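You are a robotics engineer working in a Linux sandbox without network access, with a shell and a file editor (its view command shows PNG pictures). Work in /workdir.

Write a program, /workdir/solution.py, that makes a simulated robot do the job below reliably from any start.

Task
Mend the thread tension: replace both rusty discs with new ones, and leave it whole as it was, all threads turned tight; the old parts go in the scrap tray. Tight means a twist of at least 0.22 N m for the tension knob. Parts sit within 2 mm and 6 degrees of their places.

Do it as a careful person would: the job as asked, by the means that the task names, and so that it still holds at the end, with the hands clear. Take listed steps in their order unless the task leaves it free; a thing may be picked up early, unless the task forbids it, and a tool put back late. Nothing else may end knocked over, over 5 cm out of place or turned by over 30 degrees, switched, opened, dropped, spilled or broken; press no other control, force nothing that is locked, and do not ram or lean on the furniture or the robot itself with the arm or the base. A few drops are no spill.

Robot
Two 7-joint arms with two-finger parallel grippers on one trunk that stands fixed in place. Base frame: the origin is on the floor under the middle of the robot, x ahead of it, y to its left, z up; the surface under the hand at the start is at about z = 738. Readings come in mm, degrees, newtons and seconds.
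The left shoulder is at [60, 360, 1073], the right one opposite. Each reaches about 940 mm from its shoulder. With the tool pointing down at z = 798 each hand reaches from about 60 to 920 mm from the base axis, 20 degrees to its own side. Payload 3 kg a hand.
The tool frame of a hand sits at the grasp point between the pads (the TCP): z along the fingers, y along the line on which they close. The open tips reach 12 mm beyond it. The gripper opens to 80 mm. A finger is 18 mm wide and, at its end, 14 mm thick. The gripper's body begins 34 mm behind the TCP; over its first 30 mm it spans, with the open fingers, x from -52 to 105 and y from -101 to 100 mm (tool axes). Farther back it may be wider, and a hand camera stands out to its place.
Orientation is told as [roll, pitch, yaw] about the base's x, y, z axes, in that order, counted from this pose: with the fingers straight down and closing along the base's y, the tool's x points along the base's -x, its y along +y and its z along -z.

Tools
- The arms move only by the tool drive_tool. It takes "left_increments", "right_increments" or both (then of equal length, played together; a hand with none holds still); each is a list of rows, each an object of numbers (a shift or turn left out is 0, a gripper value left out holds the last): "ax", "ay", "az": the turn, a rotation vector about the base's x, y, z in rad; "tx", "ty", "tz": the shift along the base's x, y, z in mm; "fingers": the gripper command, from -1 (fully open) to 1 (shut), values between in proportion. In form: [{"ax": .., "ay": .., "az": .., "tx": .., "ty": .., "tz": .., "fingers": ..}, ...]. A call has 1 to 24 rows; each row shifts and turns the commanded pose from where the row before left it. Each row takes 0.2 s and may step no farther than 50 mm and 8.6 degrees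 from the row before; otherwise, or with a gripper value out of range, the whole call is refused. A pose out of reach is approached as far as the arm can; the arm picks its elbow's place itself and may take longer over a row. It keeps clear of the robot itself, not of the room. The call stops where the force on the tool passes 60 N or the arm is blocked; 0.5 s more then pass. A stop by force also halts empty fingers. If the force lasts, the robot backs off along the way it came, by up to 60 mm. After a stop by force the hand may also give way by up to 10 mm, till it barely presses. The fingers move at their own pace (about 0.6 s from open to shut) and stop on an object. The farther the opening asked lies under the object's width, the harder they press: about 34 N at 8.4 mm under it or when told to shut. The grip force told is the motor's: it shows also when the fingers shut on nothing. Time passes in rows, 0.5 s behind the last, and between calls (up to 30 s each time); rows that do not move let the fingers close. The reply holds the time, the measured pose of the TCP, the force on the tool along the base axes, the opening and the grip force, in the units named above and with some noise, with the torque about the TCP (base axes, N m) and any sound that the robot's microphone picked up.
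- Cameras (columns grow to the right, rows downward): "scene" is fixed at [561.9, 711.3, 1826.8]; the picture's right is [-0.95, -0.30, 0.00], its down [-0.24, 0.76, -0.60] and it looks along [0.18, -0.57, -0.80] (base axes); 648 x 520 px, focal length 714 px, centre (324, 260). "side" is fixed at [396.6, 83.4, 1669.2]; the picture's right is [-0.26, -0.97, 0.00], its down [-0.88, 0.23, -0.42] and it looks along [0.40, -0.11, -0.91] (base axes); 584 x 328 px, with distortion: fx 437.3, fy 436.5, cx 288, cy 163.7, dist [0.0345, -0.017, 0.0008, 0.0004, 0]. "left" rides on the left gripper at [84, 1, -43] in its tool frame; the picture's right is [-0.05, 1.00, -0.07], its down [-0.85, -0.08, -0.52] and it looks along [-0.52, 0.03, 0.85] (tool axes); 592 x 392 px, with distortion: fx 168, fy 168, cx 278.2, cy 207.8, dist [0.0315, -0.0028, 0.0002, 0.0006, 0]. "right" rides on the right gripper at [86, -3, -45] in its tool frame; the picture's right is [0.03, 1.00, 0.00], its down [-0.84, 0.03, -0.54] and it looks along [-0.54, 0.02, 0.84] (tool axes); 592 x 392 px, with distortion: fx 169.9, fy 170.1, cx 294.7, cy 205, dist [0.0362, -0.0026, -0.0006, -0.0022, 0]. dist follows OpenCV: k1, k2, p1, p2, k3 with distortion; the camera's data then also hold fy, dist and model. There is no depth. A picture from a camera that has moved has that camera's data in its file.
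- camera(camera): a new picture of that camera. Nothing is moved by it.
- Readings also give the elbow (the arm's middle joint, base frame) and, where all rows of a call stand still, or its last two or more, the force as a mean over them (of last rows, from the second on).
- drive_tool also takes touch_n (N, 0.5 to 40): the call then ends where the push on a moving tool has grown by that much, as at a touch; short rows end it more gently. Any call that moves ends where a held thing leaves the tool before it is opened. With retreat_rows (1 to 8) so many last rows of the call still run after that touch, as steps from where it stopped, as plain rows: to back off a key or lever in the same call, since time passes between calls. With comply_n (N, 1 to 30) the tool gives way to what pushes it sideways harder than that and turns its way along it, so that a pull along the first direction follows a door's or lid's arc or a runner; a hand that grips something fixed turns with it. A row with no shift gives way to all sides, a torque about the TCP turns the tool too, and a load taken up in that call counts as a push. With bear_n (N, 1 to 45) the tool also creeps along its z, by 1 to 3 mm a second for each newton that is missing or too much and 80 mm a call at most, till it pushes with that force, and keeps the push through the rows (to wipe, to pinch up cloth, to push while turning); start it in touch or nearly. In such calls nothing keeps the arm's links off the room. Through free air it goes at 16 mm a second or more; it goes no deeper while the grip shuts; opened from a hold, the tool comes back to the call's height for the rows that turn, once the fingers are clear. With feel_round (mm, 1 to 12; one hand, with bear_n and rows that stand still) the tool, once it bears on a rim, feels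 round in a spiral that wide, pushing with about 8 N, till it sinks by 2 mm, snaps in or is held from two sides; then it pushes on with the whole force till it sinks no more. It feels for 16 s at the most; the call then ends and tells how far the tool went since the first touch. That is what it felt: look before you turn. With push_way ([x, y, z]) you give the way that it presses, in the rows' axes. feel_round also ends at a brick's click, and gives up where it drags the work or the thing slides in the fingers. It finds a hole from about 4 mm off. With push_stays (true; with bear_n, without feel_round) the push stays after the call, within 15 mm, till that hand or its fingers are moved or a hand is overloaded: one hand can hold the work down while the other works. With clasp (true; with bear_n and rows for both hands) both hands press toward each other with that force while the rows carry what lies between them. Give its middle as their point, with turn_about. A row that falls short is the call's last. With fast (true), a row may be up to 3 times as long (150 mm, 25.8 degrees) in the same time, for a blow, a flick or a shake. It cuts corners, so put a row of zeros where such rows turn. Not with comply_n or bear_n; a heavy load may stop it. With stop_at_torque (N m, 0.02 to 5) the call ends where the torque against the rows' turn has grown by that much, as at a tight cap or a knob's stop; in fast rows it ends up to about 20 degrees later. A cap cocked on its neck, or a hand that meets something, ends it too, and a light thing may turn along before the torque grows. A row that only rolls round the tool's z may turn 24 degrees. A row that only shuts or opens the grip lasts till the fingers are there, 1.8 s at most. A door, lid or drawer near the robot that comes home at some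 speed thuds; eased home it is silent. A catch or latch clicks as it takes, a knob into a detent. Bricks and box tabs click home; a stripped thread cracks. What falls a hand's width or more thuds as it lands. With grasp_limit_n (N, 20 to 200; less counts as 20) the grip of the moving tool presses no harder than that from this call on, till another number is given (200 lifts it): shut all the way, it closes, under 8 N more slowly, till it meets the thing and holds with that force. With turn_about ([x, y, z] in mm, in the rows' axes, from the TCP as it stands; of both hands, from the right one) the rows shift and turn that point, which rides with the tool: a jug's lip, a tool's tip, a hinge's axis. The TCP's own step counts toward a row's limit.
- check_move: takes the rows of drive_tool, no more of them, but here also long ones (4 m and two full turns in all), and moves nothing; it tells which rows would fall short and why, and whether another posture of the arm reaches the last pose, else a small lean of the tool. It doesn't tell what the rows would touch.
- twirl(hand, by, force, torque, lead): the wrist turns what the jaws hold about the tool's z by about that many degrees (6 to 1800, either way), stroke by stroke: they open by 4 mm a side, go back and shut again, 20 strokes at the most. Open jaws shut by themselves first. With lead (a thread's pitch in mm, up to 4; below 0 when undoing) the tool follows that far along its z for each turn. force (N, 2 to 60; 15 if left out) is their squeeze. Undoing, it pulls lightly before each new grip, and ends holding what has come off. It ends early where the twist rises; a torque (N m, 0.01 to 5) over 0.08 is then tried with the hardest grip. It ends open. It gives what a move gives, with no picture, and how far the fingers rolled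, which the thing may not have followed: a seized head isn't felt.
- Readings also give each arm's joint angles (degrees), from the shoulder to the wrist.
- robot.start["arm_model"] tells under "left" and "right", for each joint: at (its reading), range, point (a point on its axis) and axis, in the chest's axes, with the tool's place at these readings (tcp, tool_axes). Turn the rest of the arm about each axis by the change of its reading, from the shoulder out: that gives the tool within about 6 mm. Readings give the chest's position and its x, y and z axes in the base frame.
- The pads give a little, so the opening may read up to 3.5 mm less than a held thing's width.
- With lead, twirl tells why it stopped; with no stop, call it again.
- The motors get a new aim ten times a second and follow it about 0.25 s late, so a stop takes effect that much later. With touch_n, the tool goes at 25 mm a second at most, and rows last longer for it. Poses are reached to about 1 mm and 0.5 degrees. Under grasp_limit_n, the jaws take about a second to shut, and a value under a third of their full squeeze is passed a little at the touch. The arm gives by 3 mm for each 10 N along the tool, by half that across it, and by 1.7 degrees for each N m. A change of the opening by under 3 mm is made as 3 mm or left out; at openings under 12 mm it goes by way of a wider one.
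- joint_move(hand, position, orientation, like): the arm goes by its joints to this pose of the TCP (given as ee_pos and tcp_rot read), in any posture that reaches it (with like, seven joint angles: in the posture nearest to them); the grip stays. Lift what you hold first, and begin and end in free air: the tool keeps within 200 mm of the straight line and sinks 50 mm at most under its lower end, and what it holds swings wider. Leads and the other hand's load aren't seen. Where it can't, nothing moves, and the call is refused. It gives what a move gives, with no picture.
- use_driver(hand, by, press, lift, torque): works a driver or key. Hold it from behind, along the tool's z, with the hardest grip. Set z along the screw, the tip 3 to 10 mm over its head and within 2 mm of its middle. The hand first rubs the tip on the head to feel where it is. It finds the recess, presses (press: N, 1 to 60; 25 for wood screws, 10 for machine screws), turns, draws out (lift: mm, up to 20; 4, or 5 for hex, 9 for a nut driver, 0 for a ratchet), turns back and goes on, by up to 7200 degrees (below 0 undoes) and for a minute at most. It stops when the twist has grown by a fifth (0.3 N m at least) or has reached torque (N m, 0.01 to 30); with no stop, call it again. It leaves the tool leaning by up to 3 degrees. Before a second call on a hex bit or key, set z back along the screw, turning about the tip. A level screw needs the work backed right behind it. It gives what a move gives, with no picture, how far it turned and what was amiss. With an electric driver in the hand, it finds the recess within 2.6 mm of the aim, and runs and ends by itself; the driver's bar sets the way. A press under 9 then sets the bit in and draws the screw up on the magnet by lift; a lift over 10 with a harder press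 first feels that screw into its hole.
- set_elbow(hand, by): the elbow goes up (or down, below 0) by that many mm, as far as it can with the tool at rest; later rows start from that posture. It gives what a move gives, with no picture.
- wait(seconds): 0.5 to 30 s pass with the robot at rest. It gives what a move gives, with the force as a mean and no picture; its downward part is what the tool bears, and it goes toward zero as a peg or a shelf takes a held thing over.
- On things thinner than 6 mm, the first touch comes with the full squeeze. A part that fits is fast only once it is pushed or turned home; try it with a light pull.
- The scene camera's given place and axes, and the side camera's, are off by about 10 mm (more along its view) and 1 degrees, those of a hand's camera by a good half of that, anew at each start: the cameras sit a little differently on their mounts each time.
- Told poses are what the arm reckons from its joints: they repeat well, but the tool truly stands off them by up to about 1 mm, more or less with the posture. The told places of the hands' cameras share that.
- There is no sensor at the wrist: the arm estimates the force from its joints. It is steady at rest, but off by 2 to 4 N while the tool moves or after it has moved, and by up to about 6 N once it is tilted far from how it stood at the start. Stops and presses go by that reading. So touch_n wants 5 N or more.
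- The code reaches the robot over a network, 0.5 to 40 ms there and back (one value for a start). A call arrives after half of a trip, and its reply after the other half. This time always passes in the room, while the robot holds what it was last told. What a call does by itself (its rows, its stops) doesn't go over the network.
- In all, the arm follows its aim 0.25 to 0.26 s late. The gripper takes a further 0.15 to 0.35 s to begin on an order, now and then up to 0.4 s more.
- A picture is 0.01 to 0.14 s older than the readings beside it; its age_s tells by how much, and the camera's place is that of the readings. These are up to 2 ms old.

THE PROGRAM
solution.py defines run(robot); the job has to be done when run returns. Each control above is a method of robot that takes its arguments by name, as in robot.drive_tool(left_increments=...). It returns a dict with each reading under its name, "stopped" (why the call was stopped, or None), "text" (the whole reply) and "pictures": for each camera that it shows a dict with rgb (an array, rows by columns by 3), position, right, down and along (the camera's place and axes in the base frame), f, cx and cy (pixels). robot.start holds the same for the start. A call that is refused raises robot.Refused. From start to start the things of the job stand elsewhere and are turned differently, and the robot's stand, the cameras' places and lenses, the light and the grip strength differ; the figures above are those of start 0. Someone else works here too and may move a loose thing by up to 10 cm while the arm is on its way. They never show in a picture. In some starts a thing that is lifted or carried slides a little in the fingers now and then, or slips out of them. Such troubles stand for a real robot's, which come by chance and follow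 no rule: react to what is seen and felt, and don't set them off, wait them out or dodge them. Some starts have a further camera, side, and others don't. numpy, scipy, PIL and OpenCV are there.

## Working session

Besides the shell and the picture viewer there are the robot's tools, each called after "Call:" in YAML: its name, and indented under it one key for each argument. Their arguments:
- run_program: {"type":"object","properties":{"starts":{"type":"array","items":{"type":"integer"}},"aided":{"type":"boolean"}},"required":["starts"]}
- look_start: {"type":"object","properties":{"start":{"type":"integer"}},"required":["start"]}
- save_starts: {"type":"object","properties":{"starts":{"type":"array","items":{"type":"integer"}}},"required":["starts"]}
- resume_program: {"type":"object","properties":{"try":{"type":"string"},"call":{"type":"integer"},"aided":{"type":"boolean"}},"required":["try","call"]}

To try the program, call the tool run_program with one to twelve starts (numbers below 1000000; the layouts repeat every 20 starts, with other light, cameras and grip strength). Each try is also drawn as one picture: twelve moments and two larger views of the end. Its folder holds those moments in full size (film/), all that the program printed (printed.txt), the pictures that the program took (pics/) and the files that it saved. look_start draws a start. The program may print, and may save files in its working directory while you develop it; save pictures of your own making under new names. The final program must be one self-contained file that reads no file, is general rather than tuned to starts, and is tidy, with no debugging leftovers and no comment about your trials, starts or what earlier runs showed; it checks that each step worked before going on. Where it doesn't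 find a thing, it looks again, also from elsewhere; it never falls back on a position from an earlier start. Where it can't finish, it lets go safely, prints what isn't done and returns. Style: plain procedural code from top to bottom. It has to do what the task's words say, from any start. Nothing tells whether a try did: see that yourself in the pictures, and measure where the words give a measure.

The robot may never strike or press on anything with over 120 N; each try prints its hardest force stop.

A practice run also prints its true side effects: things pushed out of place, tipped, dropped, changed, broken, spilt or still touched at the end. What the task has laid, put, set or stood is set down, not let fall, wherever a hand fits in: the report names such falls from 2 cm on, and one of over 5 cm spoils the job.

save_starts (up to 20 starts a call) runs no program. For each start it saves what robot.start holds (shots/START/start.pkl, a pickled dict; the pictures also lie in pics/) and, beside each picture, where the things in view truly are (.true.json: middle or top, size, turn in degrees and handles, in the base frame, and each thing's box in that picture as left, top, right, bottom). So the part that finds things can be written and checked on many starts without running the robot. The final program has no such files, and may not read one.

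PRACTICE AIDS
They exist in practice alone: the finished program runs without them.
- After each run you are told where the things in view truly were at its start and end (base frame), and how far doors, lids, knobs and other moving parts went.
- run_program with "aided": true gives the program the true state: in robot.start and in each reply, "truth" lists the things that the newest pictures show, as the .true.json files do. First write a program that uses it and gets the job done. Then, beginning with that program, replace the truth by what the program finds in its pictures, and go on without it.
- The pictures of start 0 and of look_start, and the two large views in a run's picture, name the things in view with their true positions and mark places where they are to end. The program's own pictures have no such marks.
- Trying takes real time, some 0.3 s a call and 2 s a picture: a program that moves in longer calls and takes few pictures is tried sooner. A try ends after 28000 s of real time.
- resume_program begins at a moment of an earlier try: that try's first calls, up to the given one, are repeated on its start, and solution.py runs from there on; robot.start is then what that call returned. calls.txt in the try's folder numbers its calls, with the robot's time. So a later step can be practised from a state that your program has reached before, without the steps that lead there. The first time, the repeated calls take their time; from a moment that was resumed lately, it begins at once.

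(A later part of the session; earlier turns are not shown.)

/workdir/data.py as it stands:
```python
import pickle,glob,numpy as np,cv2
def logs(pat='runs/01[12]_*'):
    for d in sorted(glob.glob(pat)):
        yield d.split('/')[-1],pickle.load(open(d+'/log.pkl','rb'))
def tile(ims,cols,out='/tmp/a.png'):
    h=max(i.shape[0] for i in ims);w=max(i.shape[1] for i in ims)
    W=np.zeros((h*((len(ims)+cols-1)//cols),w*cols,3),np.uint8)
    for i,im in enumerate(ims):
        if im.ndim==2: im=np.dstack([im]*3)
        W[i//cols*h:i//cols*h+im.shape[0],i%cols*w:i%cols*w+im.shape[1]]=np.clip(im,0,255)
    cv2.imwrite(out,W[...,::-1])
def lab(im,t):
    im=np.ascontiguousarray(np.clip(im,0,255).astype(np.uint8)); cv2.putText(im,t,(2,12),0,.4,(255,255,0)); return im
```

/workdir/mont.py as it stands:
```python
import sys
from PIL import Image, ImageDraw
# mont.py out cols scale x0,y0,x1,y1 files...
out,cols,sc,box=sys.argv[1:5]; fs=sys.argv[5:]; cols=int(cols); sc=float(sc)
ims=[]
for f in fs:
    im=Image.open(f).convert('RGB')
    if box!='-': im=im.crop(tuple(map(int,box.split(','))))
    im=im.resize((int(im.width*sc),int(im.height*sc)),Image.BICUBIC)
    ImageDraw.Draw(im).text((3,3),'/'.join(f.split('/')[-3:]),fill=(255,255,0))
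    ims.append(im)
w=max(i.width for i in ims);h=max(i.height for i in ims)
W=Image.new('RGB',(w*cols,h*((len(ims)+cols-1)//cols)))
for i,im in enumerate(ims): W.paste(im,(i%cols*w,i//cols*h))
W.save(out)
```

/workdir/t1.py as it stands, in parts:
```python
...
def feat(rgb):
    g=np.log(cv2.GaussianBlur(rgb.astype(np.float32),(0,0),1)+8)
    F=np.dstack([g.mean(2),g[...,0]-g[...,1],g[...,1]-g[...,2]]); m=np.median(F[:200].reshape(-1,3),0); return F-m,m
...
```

```bash
cd /workdir && grep -E '\* ' runs/013_start0/trace.txt | grep -v -E "free_spot|search|fetch" | cut -c1-170 | head -90; grep -E '\* ' runs/013_start4/trace.txt | grep -E "probe|find_parts|end" | cut -c1-220
```

```text
36.0 * calibrate (left) -> None
54.2 * calibrate (right) -> None
64.9 * find_stack ({view}, [764.5  14.3]) -> [767.4  14.8]
73.1 * probe (left) -> 115.40
73.1 * find_stack ({view}, [764.5  14.3]) -> [769.7  14.6]
189.5 * unscrew (left, 115.40) -> None
191.4 * lift_off (left) -> True
208.3 * set_aside (left, knob, 64.35) -> True
216.9 * probe (left) -> 93.20
228.3 * lift_off (left) -> False
232.2 * probe (left) -> 92.50
245.1 * lift_off (left) -> True
257.3 * set_aside (left, cup, -35.65) -> True
268.1 * probe (left) -> 73.40
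280.4 * lift_off (left) -> True
298.1 * set_aside (left, cup, -35.65) -> True
310.4 * probe (left) -> 65.20
314.4 * find_stack ({view}, [770.   14.4]) -> [770.3  14.4]
326.4 * lift_off (left) -> True
351.0 * probe (left) -> 57.60
355.1 * find_stack ({view}, [770.   14.4]) -> None
365.0 * find_parts ({view}, disc) -> ({xy:[ 794.3 -242.7] seat:19.23 misfit:1.48 radius:15.88}, {xy:[ 786.3 -177.9] seat:19.23 misfit:1.25 radius:15.73})
369.7 * find_parts ({view}, disc) -> ({xy:[ 795.1 -243.8] seat:19.23 misfit:1.14 radius:16.15}, {xy:[ 786.9 -177.7] seat:19.23 misfit:0.63 radius:15.35})
377.9 * pick_up (right, disc, {xy:[ 786.3 -177.9] seat:19.23 misfit:1.25 radius:15.73}, 2) -> [ 0.5  0.  -9.9]
384.4 * offset [-1.6 -0.3  0. ]
392.2 * on_stud (right) -> False
403.8 * on_stud (right) -> True
403.8 * thread_on (right, [-1.1 -0.3 -9.9]) -> True
419.3 * probe (right) -> 61.60
422.3 * find_parts ({view}, disc) -> ({xy:[ 793.2 -242.7] seat:19.23 misfit:0.90 radius:15.02})
427.1 * find_parts ({view}, disc) -> ({xy:[ 794.4 -242.9] seat:19.23 misfit:0.57 radius:15.27})
435.2 * pick_up (right, disc, {xy:[ 793.2 -242.7] seat:19.23 misfit:0.90 radius:15.02}, 2) -> [ 0.2  0.  -9.7]
442.2 * offset [1.6 2.7 0. ]
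449.2 * on_stud (right) -> False
468.8 * on_stud (right) -> True
468.8 * thread_on (right, [ 1.9  2.7 -9.7]) -> True
486.6 * probe (right) -> 65.10
491.2 * find_parts ({view}, cup) -> ({xy:[540.3 -36.1] seat:0 misfit:0.37 radius:11.36})
502.2 * find_parts ({view}, cup) -> ({xy:[535.6 -35.6] seat:0 misfit:0.42 radius:11.19})
510.3 * pick_up (left, cup, {xy:[540.3 -36.1] seat:0 misfit:0.37 radius:11.36}, 0) -> [ -0.6   0.  -13.2]
517.2 * offset [0.9 3.2 0. ]
524.8 * on_stud (left) -> False
533.0 * on_stud (left) -> True
533.0 * thread_on (left, [  0.3   3.2 -13.2]) -> True
545.3 * probe (left) -> 73.40
549.7 * find_parts ({view}, knob) -> ({xy:[591.   64.6] seat:0 misfit:0.17 radius:12.80})
554.7 * find_parts ({view}, knob) -> ({xy:[589.2  65. ] seat:0 misfit:0.45 radius:12.20})
564.9 * pick_up (left, knob, {xy:[591.   64.6] seat:0 misfit:0.17 radius:12.80}, 0) -> [ -0.1   0.  -15.8]
571.3 * offset [-2.9  0.9  0. ]
579.1 * on_stud (left) -> False
586.8 * on_stud (left) -> True
586.8 * thread_on (left, [ -3.    0.9 -15.8]) -> True
595.1 * probe (left) -> 120.20
905.2 * screw_on (left, 120.20) -> False
914.0 * probe (left) -> 114.80
918.4 * end {scale:1.01 knob top:115.40} {left:[ 83.2   6.8 -29.9]} {left:738.50 right:738.40} {left:[770.   14.4] right:[770.   14.4]}
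50.2 * probe (right) -> 118.30
182.3 * probe (right) -> 94.60
224.3 * probe (right) -> 65.90
258.4 * find_parts ({view}, rusty) -> ()
260.5 * find_parts ({view}, rusty) -> ()
268.4 * find_parts ({view}, rusty) -> ()
273.3 * find_parts ({view}, rusty) -> ({xy:[601.7  20.7] seat:0 misfit:1.10 radius:14.57})
279.5 * find_parts ({view}, rusty) -> ()
284.1 * find_parts ({view}, rusty) -> ()
288.4 * find_parts ({view}, rusty) -> ()
293.7 * find_parts ({view}, rusty) -> ()
298.6 * find_parts ({view}, rusty) -> ({xy:[601.5  20.7] seat:0 misfit:1.04 radius:14.60})
302.6 * find_parts ({view}, rusty) -> ()
305.1 * find_parts ({view}, rusty) -> ()
309.4 * find_parts ({view}, rusty) -> ()
314.7 * find_parts ({view}, rusty) -> ()
319.6 * find_parts ({view}, rusty) -> ({xy:[601.1  21.3] seat:0 misfit:1.15 radius:14.26})
325.8 * find_parts ({view}, rusty) -> ()
330.4 * find_parts ({view}, rusty) -> ()
334.7 * find_parts ({view}, rusty) -> ()
340.2 * find_parts ({view}, rusty) -> ()
345.1 * find_parts ({view}, rusty) -> ({xy:[601.4  20.4] seat:0 misfit:1.11 radius:14.18})
351.3 * find_parts ({view}, rusty) -> ()
355.9 * find_parts ({view}, rusty) -> ()
360.3 * find_parts ({view}, rusty) -> ()
365.6 * find_parts ({view}, rusty) -> ()
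369.8 * find_parts ({view}, rusty) -> ({xy:[601.2  20.6] seat:0 misfit:1.02 radius:14.34})
376.0 * find_parts ({view}, rusty) -> ()
379.2 * find_parts ({view}, rusty) -> ()
381.4 * find_parts ({view}, rusty) -> ()
384.5 * find_parts ({view}, rusty) -> ()
387.3 * find_parts ({view}, rusty) -> ({xy:[601.   20.6] seat:0 misfit:1.04 radius:14.21})
393.5 * find_parts ({view}, rusty) -> ()
398.1 * find_parts ({view}, rusty) -> ()
400.3 * find_parts ({view}, rusty) -> ()
405.6 * find_parts ({view}, rusty) -> ()
409.7 * find_parts ({view}, rusty) -> ({xy:[601.   21.3] seat:0 misfit:1.34 radius:13.96})
414.5 * find_parts ({view}, rusty) -> ()
417.1 * find_parts ({view}, rusty) -> ()
419.3 * find_parts ({view}, rusty) -> ()
423.2 * find_parts ({view}, rusty) -> ()
427.4 * find_parts ({view}, rusty) -> ()
435.8 * find_parts ({view}, rusty) -> ()
440.7 * find_parts ({view}, rusty) -> ()
443.6 * end {scale:1.04 knob top:118.30} {right:[ 76.9  -0.3 -32.4]} {left:746.60 right:746.80} {right:[785.7 -96.3] left:[785.7 -96.3]}
```

```bash
cd /workdir && f=runs/013_start0/trace.txt; awk '$1>216 && $1<246' $f | cut -c1-260 | sed 's/<take_apart//'; grep -E "screw_on" $f | tail -14 | cut -c1-250; grep -E "60 N|passed" $f | cut -c1-300 | head -3
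cat > v1.py <<'E'
from data import *
from t1 import feat
ims=[]
for n,L in logs('runs/013*'):
    for e in L:
        if e['tag'].startswith('pad_rays'):
            im=e['pic']['rgb'].copy(); im[feat(im)[0][...,0]<-.5,2]=255; ims.append(lab(im[150:,80:520],n+e['h']))
tile(ims,4)
E
python3 v1.py
```

```text
216.9   l probe 3 [770.   14.5 150.3] e [-0.4  0.4 -0.1] [0.1, -29.9, 0.0] F [-1.2, -1.8, -0.7] Tz 0.16 g 12.5
216.9 * probe (left) -> 93.20
218.9   l travel<grip_cup 7 [769.5  14.8 150. ] e [-0.5  0.4 -0.4] [0.1, 0.0, -0.1] F [-2.0, -0.4, 0.5] Tz -0.06 g 39.5
219.6   l settle<travel<grip_cup 1 [769.5  13.9 151.2] e [-0.5 -0.5  0.8] [0.1, 0.0, -0.1] F [-1.9, -2.3, -1.3] Tz -0.23 g 39.5
220.3   l settle<travel<grip_cup 1 [770.5  14.9 149.1] e [ 0.5  0.5 -1.3] [0.1, 0.0, 0.4] F [-2.3, -1.4, -0.1] Tz -0.19 g 39.5
221.0   l settle<travel<grip_cup 1 [770.   14.5 151.6] e [0.  0.1 1.2] [0.1, 0.0, -0.1] F [-2.0, -1.4, 0.7] Tz -0.13 g 39.5
224.5   l grip_cup 15 [769.4  14.5  79.3] e [-0.6  0.1  1.2] [0.1, 0.0, -0.1] F [-3.6, -0.2, 1.6] Tz -0.03 g 39.5
226.0   l set_fingers<grip_cup 3 [769.5  14.5  79.3] e [-0.5  0.1  1.2] [0.1, 0.0, -0.1] F [-2.6, -0.6, 1.9] Tz -0.08 g 23.8
228.3   l lift_off 15 [769.2  14.1 105.1] e [ -0.8  -0.3 -45.3] [0.1, 0.1, 0.0] F [-0.8, -2.5, -2.0] Tz -0.12 g 4.9
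228.3 * lift_off (left) -> False
229.6   l travel<probe 2 [768.7  14.2 106. ] e [ -0.5   0.1 -44.4] [0.1, 0.7, 0.0] F [-0.8, -3.3, -3.1] Tz -0.1 g 4.9 stopped in row 2 (left hand): the force on the tool passed its limit at 63 N (the readings are from after the 
230.6   l probe 16 [768.7  14.2 106. ] e [ 0.   0.  45.4] [0.1, 0.8, 0.0] F [-1.8, -2.8, -2.5] Tz -0.06 g 4.9
232.2   l probe 3 [767.8  14.3 107.6] e [ -0.9   0.1 -42.8] [0.2, 1.7, 0.1] F [-2.1, -0.6, -3.1] Tz -0.11 g 4.9 stopped in row 3 (left hand): the force on the tool passed its limit at 67 N (the readings are from after the 
232.2 * probe (left) -> 92.50
233.1   l travel<grip_cup 2 [767.4  14.  108.9] e [ -0.4  -0.3 -41.5] [0.5, 3.1, 0.1] F [30.8, -15.2, -50.1] Tz -0.14 g 5.1
234.4   l travel<grip_cup 4 [770.8  13.8 150.7] e [ 0.8 -0.6  0.3] [0.3, 2.0, 0.1] F [-0.2, -0.6, -0.1] Tz -0.14 g 40.1
235.1   l settle<travel<grip_cup 1 [770.4  14.3 149.5] e [ 0.4 -0.1 -0.9] [0.0, 0.0, 0.1] F [-0.8, -1.9, 0.5] Tz -0.07 g 40.1
235.8   l settle<travel<grip_cup 1 [769.7  14.6 151.1] e [-0.3  0.2  0.7] [0.0, 0.0, 0.1] F [-0.6, -2.5, -0.3] Tz -0.13 g 40.1
236.6   l settle<travel<grip_cup 1 [769.7  14.5 149.6] e [-0.3  0.1 -0.8] [0.0, 0.0, -0.4] F [-2.2, -0.1, -0.5] Tz -0.16 g 40.1
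240.1   l grip_cup 15 [770.3  14.6  77.8] e [ 0.3  0.2 -0.3] [0.0, 0.0, -0.4] F [-1.1, -0.4, 2.0] Tz -0.04 g 40.1
241.6   l set_fingers<grip_cup 3 [770.2  14.7  77.6] e [ 0.2  0.3 -0.5] [0.0, 0.0, -0.4] F [-1.0, -0.4, 2.0] Tz -0.04 g 24.1
245.1   l lift_off 15 [769.8  14.2 150.5] e [-0.2 -0.2  0.1] [0.0, 0.0, -0.4] F [-0.7, -1.8, -2.3] Tz -0.27 g 17.7
245.1 * lift_off (left) -> True
245.1 * free_spot ({view}, (590.00, -35.65), 60) -> [590.  -35.6]
874.3   l set_fingers<screw_on 3 [770.3  14.8 130.5] e [0.3 0.4 2.4] [0.1, 0.0, -89.5] F [-1.4, -2.2, -2.0] Tz 0.0 g 12.0
879.4   l screw_on 23 [770.   14.5 132.6] e [0.  0.1 2.1] [-0.2, -0.1, 90.8] F [-2.1, -2.0, -2.8] Tz -0.08 g 12.0
880.7   l set_fingers<screw_on 3 [770.   14.5 132.5] e [0.  0.1 2. ] [-0.2, -0.1, 90.7] F [-2.0, -2.1, -2.7] Tz -0.07 g 0.0
881.4   l screw_on 1 [770.1  14.4 131.4] e [0.1 0.  2.4] [-0.2, -0.1, 90.7] F [-1.3, 0.1, -1.7] Tz -0.09 g 0.0
885.3   l screw_on 17 [769.9  14.1 131.4] e [-0.1 -0.3  2.9] [0.0, 0.1, -89.6] F [-2.7, 2.5, -1.7] Tz -0.01 g 0.0
886.6   l set_fingers<screw_on 3 [769.9  14.1 131.3] e [-0.1 -0.3  2.8] [0.0, 0.1, -89.3] F [-2.5, 2.8, -1.6] Tz -0.03 g 12.0
891.8   l screw_on 23 [769.9  14.4 134. ] e [-0.1  0.   2.6] [-0.1, 0.2, 90.8] F [-0.4, -0.5, -0.1] Tz -0.02 g 12.0
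893.1   l set_fingers<screw_on 3 [769.9  14.4 133.9] e [-0.1  0.   2.5] [-0.1, 0.2, 90.8] F [0.1, -0.5, -0.5] Tz -0.06 g 0.0
893.8   l screw_on 1 [770.   14.4 132.5] e [0.  0.  2.6] [-0.1, 0.2, 90.8] F [-0.6, -0.2, -1.5] Tz -0.01 g 0.0
897.7   l screw_on 17 [769.8  14.3 131.7] e [-0.2 -0.1  2.3] [0.1, 0.0, -89.4] F [-1.8, 1.1, -1.0] Tz 0.03 g 0.0
899.2   l set_fingers<screw_on 3 [769.8  14.3 131.8] e [-0.2 -0.1  2.4] [0.1, 0.0, -89.4] F [-1.8, 1.1, -1.0] Tz 0.03 g 12.0
904.3   l screw_on 23 [769.9  15.1 133.7] e [-0.1  0.7  2. ] [0.0, 0.0, 91.1] F [-1.5, -0.3, -0.6] Tz -0.12 g 12.0
905.2   l screw_on 1 [770.1  14.3 153.3] e [ 0.1 -0.1  2.9] [0.0, 0.1, 90.8] F [-0.6, -0.7, -1.0] Tz -0.08 g 12.0
905.2 * screw_on (left, 120.20) -> False
229.6   l travel<probe<take_apart 2 [768.7  14.2 106. ] e [ -0.5   0.1 -44.4] [0.1, 0.7, 0.0] F [-0.8, -3.3, -3.1] Tz -0.1 g 4.9 stopped in row 2 (left hand): the force on the tool passed its limit at 63 N (the readings are from after the 
232.2   l probe<take_apart 3 [767.8  14.3 107.6] e [ -0.9   0.1 -42.8] [0.2, 1.7, 0.1] F [-2.1, -0.6, -3.1] Tz -0.11 g 4.9 stopped in row 3 (left hand): the force on the tool passed its limit at 67 N (the readings are from after the 
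```

View /tmp/a.png

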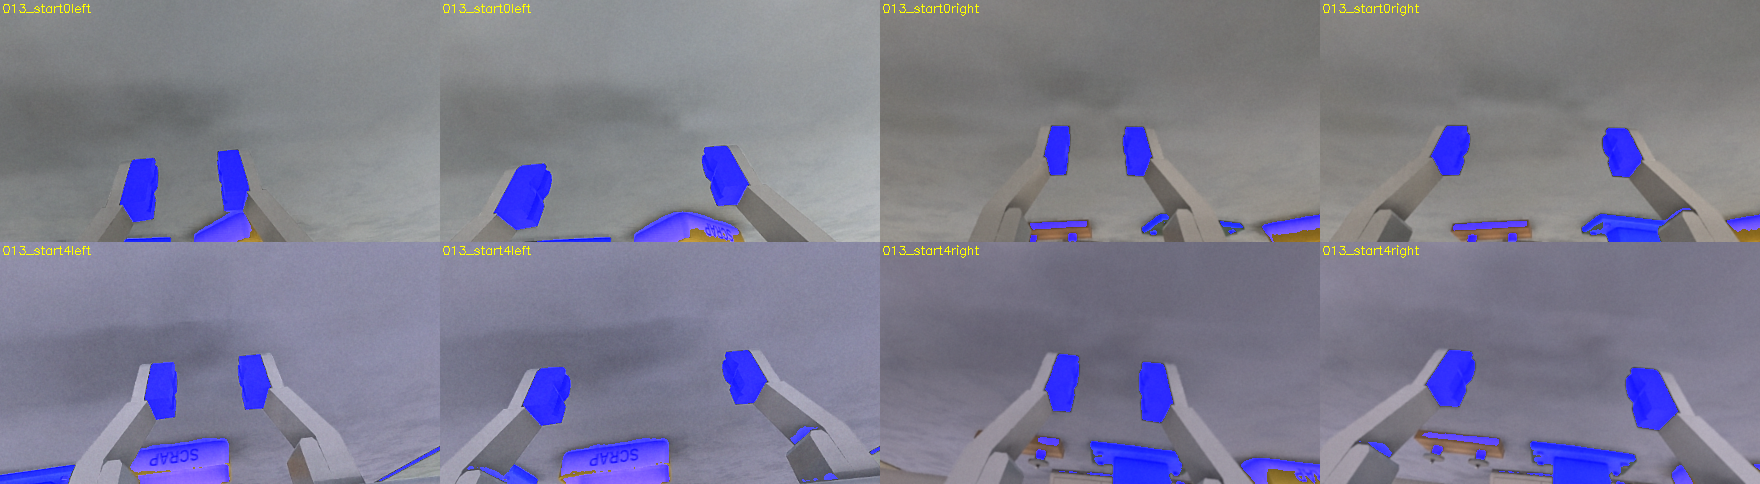

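```bash
cd /workdir && f=runs/013_start0/trace.txt; grep -E "screw_on" $f | sed -n '4,12p;48,82p' | cut -c1-230 | sed -E 's/<screw_on//; s/   l//'; grep -n -E "^[0-9]+.*(224\.5|226\.0|228\.3|241\.6)" runs/013_start0/calls.txt | cut -c1-400; head -3 runs/013_start0/calls.txt | cut -c1-200
```

```text
599.1 settle<travel 1 [770.1  14.1 150.6] e [ 0.1 -0.3  0.2] [0.1, -0.3, 0.2] F [1.0, 0.1, -0.9] Tz -0.15 g 45.6
600.6 screw_on 5 [770.4  14.9 150.8] e [0.4 0.5 0.4] [0.0, -0.2, 90.5] F [-1.1, 0.5, -1.3] Tz -0.13 g 45.6
601.3 settle 1 [770.1  14.4 149.9] e [ 0.1  0.  -0.5] [0.0, -0.2, 89.7] F [-0.8, -1.2, -0.8] Tz 0.0 g 45.6
602.0 settle 1 [770.2  14.5 151.1] e [0.2 0.1 0.7] [0.0, -0.2, 89.8] F [1.2, -1.4, -1.1] Tz 0.03 g 45.6
602.7 settle 1 [768.9  14.4 149.8] e [-1.1  0.  -0.6] [-0.2, 0.3, 90.3] F [-0.2, 0.5, -0.3] Tz -0.01 g 45.6
604.8 screw_on 8 [769.3  14.1 112.4] e [-0.7 -0.3 -0.7] [-0.2, 0.3, 90.3] F [-2.2, 0.2, 0.4] Tz 0.17 g 45.6
606.3 set_fingers 3 [770.1  14.2 112.7] e [ 0.1 -0.2 -0.4] [-0.3, 0.4, 90.3] F [2.5, -0.1, 0.2] Tz 0.06 g 27.6
607.0 screw_on 1 [770.1  14.2 112.7] e [ 0.1 -0.2  1.1] [-0.3, 0.4, 90.3] F [1.2, 0.6, 2.5] Tz 0.08 g 27.6
610.9 screw_on 17 [770.1  14.5 112.3] e [0.1 0.1 1.2] [-0.1, 0.4, -90.2] F [3.0, 0.4, 2.0] Tz -0.03 g 27.7
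706.4 set_fingers 3 [769.8  14.4 117.8] e [-0.2  0.   2.2] [0.0, 0.3, -89.6] F [-0.9, -0.4, -0.2] Tz 0.0 g 39.3
711.5 screw_on 23 [769.5  14.4 118.9] e [-0.5  0.   1.1] [-0.2, 0.4, 91.0] F [-0.3, 0.6, 0.2] Tz -0.24 g 39.3
713.0 set_fingers 3 [769.9  14.3 119.1] e [-0.1 -0.1  1.3] [-0.3, 0.4, 90.9] F [1.6, 0.7, -0.4] Tz -0.19 g 27.4
713.7 screw_on 1 [769.9  14.3 119.1] e [-0.1 -0.1  2.8] [-0.3, 0.4, 90.9] F [2.2, 1.2, 2.4] Tz -0.19 g 27.4
717.6 screw_on 17 [769.9  14.2 118.6] e [-0.1 -0.2  2.8] [0.1, 0.4, -89.0] F [3.1, 2.6, -0.3] Tz -0.05 g 27.4
720.4 set_fingers 3 [769.9  14.2 118.6] e [-0.1 -0.2  2.8] [0.1, 0.4, -89.0] F [-0.7, 1.2, -3.0] Tz -0.05 g 39.3
725.5 screw_on 23 [770.   14.1 120. ] e [ 0.  -0.3  1.4] [0.1, 0.5, 91.1] F [-1.2, 0.3, 0.5] Tz 0.02 g 39.3
727.2 set_fingers 3 [770.2  14.1 120. ] e [ 0.2 -0.3  1.4] [0.1, 0.5, 91.1] F [0.4, -0.7, 0.6] Tz 0.07 g 26.0
727.9 screw_on 1 [770.2  14.1 120. ] e [ 0.2 -0.3  2.9] [0.1, 0.5, 91.1] F [-1.5, 0.2, 4.2] Tz 0.06 g 26.2
731.8 screw_on 17 [770.2  14.6 119.6] e [0.2 0.2 3. ] [0.2, 0.6, -89.2] F [-1.1, 2.3, 3.8] Tz -0.05 g 26.2
733.7 set_fingers 3 [770.2  14.6 119.6] e [0.2 0.2 3. ] [0.1, 0.5, -89.2] F [-2.1, -0.1, -0.9] Tz -0.06 g 38.2
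738.8 screw_on 23 [770.   14.3 120. ] e [ 0.  -0.1  0.4] [-0.2, 0.5, 91.4] F [-0.8, 0.6, -1.1] Tz -0.12 g 38.2
740.3 set_fingers 3 [770.1  14.2 120.1] e [ 0.1 -0.2  0.5] [-0.2, 0.5, 91.3] F [-0.2, 0.6, -0.5] Tz -0.07 g 25.8
741.0 screw_on 1 [770.1  14.2 120.1] e [ 0.1 -0.2  2. ] [-0.2, 0.5, 91.3] F [-1.4, 1.0, 1.5] Tz -0.06 g 25.8
744.9 screw_on 17 [769.9  14.6 119.7] e [-0.1  0.2  2.1] [0.1, 0.1, -89.3] F [1.9, -1.5, 2.2] Tz -0.01 g 25.8
746.9 set_fingers 3 [770.   14.6 119.7] e [0.  0.2 2.1] [0.1, 0.1, -89.5] F [-1.2, -2.1, -1.1] Tz -0.05 g 37.8
752.0 screw_on 23 [769.4  14.2 121.6] e [-0.6 -0.2  1.9] [-0.1, 0.4, 91.3] F [-1.7, -0.3, -0.1] Tz -0.23 g 37.8
753.5 set_fingers 3 [769.9  14.2 121.6] e [-0.1 -0.2  1.9] [-0.2, 0.4, 91.3] F [0.5, -0.7, -1.8] Tz -0.15 g 25.3
754.2 screw_on 1 [769.8  14.2 121.6] e [-0.2 -0.2  3.4] [-0.2, 0.4, 91.3] F [1.0, 0.0, -0.3] Tz -0.15 g 25.3
755.8 screw_on 17 [769.5  13.6 122.6] e [-0.5 -0.8  4.9] [0.2, 0.4, 42.2] F [-1.8, 0.1, 0.1] Tz -0.09 g 24.9 stopped in row 5 (left hand): the torque grew by the amount asked; the commanded pose is now the measured one
757.3 set_fingers 3 [769.6  13.8 121.5] e [ 0.1  0.2 -1.1] [0.2, 0.4, 42.5] F [-0.1, 0.4, -2.3] Tz 0.05 g 36.9
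759.1 screw_on 6 [770.3  14.1 121.9] e [ 0.3 -0.3 -0.7] [0.0, 0.1, 90.3] F [-0.3, -0.6, -1.1] Tz -0.03 g 36.9
760.6 set_fingers 3 [770.   14.2 121.8] e [ 0.  -0.2 -0.8] [0.0, 0.1, 90.4] F [-1.9, 1.3, -1.7] Tz 0.03 g 25.1
761.4 screw_on 1 [769.9  14.2 121.8] e [-0.1 -0.2  0.7] [0.0, 0.1, 90.4] F [-0.5, 1.1, 0.2] Tz 0.03 g 25.1
762.8 screw_on 17 [770.6  13.9 125.7] e [ 0.6 -0.5  5.1] [0.0, -0.1, 61.7] F [-0.8, 2.0, 0.0] Tz -0.01 g 0.0 stopped in row 3 (left hand): the held thing left the tool; the commanded pose is now the measured one
764.3 set_fingers 3 [770.6  13.9 125.7] e [0. 0. 0.] [0.0, -0.1, 61.7] F [0.2, 1.0, -1.3] Tz -0.02 g 37.0
765.6 screw_on 4 [770.   14.3 125.4] e [ 0.  -0.1 -0.3] [0.1, -0.1, 90.1] F [-0.2, 0.7, -0.8] Tz -0.1 g 37.0
767.1 set_fingers 3 [769.9  14.2 125.7] e [-0.1 -0.2  0. ] [0.1, -0.1, 90.1] F [-2.7, -0.3, -1.8] Tz 0.03 g 0.0
767.8 screw_on 1 [770.   14.2 125.7] e [ 0.  -0.2  1.5] [0.0, 0.0, 90.0] F [-3.1, -0.1, -0.2] Tz 0.02 g 0.0
771.7 screw_on 17 [769.3  14.  125.6] e [-0.7 -0.4  1.9] [0.0, -0.1, -90.3] F [-3.7, -0.2, 1.5] Tz -0.05 g 0.0
773.6 set_fingers 3 [769.3  14.2 125.6] e [-0.7 -0.2  1.9] [0.0, -0.1, -90.5] F [-1.7, 1.2, -1.3] Tz -0.04 g 12.0
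778.7 screw_on 23 [769.7  14.3 126.4] e [-0.3 -0.1  0.8] [-0.1, 0.1, 90.1] F [-2.2, -0.7, -1.1] Tz 0.03 g 12.0
780.0 set_fingers 3 [769.7  14.3 126. ] e [-0.3 -0.1  0.4] [-0.1, 0.1, 90.1] F [-1.4, -1.5, -0.5] Tz 0.01 g 0.0
780.7 screw_on 1 [769.6  14.6 125.6] e [-0.4  0.2  1.5] [-0.1, 0.1, 90.1] F [-1.5, -2.5, 0.3] Tz -0.01 g 0.0
784.6 screw_on 17 [769.8  14.1 125.6] e [-0.2 -0.3  2. ] [0.0, 0.0, -90.6] F [-1.9, 0.6, 1.3] Tz -0.14 g 0.0
142:142 224.5 s drive_tool
143:143 226.0 s drive_tool
144:144 228.3 s drive_tool
154:154 241.6 s drive_tool
1 1.2 s drive_tool
2 3.9 s drive_tool
3 5.4 s drive_tool
```

```bash
cd /workdir && cat > solution.py <<'E'
import numpy as np
def run(robot):
    def show(r):
        tr=robot.camera(camera='left')['truth']
        print(r['left_ee_pos'],r['left_force'],r['left_finger_gap'],r['left_finger_force'],[(t['centre'],t['tilt']) for t in tr if t['name'] in('spring cup','tension spring')],r['stopped'])
    show(robot.start)
    for i in range(9): show(robot.drive_tool(left_increments=[{'tz':4}]))
E
python3 mont.py /tmp/a.png 3 4 240,230,380,380 $(ls runs/012_start1/pics/*left.png | sed -n '10p;11p') $(ls runs/012_start3/pics/*left.png | sed -n '10p')
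```

```text
(no output)
```

Call:
resume_program:
  try: "013_start0"
  call: 143
  aided: true

```text
start 0: the program ran to its end; ended at 232 s after 19 calls; force stops 0; side effects: tension spring is still touched; picture: runs/014_start0/film.png
truly, at the start (base frame, mm): tension disc middle [782.0, -177.0, 759.0], turned -93.0 degrees; tension disc middle [790.0, -243.0, 759.0], turned 113.0 degrees; spring cup middle [770.0, 15.0, 806.0], turned -103.0 degrees; tension spring middle [770.0, 15.0, 818.0], turned -103.0 degrees; tension knob middle [770.0, 15.0, 841.0], turned 68.0 degrees; rusty disc middle [770.0, 15.0, 796.0], turned -103.0 degrees; rusty disc middle [770.0, 15.0, 800.0], turned -103.0 degrees; scrap tray top [761.0, 198.0, 742.0], turned -133.0 degrees; peg board middle [786.0, -210.0, 751.0], turned -83.0 degrees; scrap tray middle [761.0, 198.0, 750.0], turned -133.0 degrees
truly, at the end (base frame, mm): tension disc middle [782.0, -177.0, 759.0], turned -93.0 degrees; tension disc middle [790.0, -243.0, 759.0], turned 113.0 degrees; spring cup middle [770.0, 15.0, 806.0], turned -105.0 degrees; tension spring middle [769.0, 15.0, 834.0], turned -103.0 degrees; tension knob middle [590.0, 65.0, 749.0], turned 165.0 degrees; rusty disc middle [770.0, 14.0, 796.0], turned -103.0 degrees; rusty disc middle [770.0, 14.0, 800.0], turned -103.0 degrees; scrap tray top [761.0, 198.0, 742.0], turned -133.0 degrees; scrap tray middle [761.0, 198.0, 750.0], turned -133.0 degrees; leaflet middle [1013.0, -18.0, 874.0], turned -106.0 degrees; peg board middle [786.0, -210.0, 751.0], turned -83.0 degrees; ratchet strap middle [389.0, -793.0, 753.0], turned -103.0 degrees
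[769.7, 14.5, 817.8] [-2.6, -0.6, 1.9] 23.8 33.9 [([770.0, 15.0, 806.0], 1), ([770.0, 15.0, 818.0], 1)] None
[769.5, 14.6, 821.3] [0.0, -0.8, -2.5] 23.8 34.0 [([770.0, 15.0, 810.0], 1), ([770.0, 15.0, 821.0], 1)] None
[769.4, 14.5, 825.0] [-0.7, 0.1, -1.3] 23.8 34.2 [([770.0, 15.0, 813.0], 1), ([770.0, 15.0, 825.0], 1)] None
[769.3, 14.5, 829.0] [-1.1, 0.9, -2.6] 23.8 34.0 [([770.0, 15.0, 817.0], 1), ([770.0, 15.0, 829.0], 1)] None
[769.5, 14.3, 833.7] [-1.0, -0.9, 0.1] 23.8 34.1 [([770.0, 15.0, 822.0], 1), ([770.0, 15.0, 834.0], 1)] None
[769.8, 14.6, 838.2] [-2.2, -0.7, -1.7] 18.1 6.9 [([770.0, 15.0, 806.0], 0), ([770.0, 15.0, 818.0], 0)] None
[769.6, 14.4, 841.6] [-0.8, 0.4, -3.2] 17.5 34.0 [([770.0, 15.0, 806.0], 0), ([770.0, 15.0, 822.0], 0)] None
[769.5, 14.4, 845.5] [0.1, 0.0, -1.2] 17.5 34.0 [([770.0, 15.0, 806.0], 0), ([770.0, 15.0, 825.0], 0)] None
[769.6, 14.6, 849.4] [-2.4, 0.2, -1.4] 17.5 33.9 [([770.0, 15.0, 806.0], 0), ([770.0, 15.0, 829.0], 0)] None
[769.4, 14.6, 853.7] [-0.8, 0.2, -1.4] 17.5 34.6 [([770.0, 15.0, 806.0], 0), ([769.0, 15.0, 834.0], 0)] None
```

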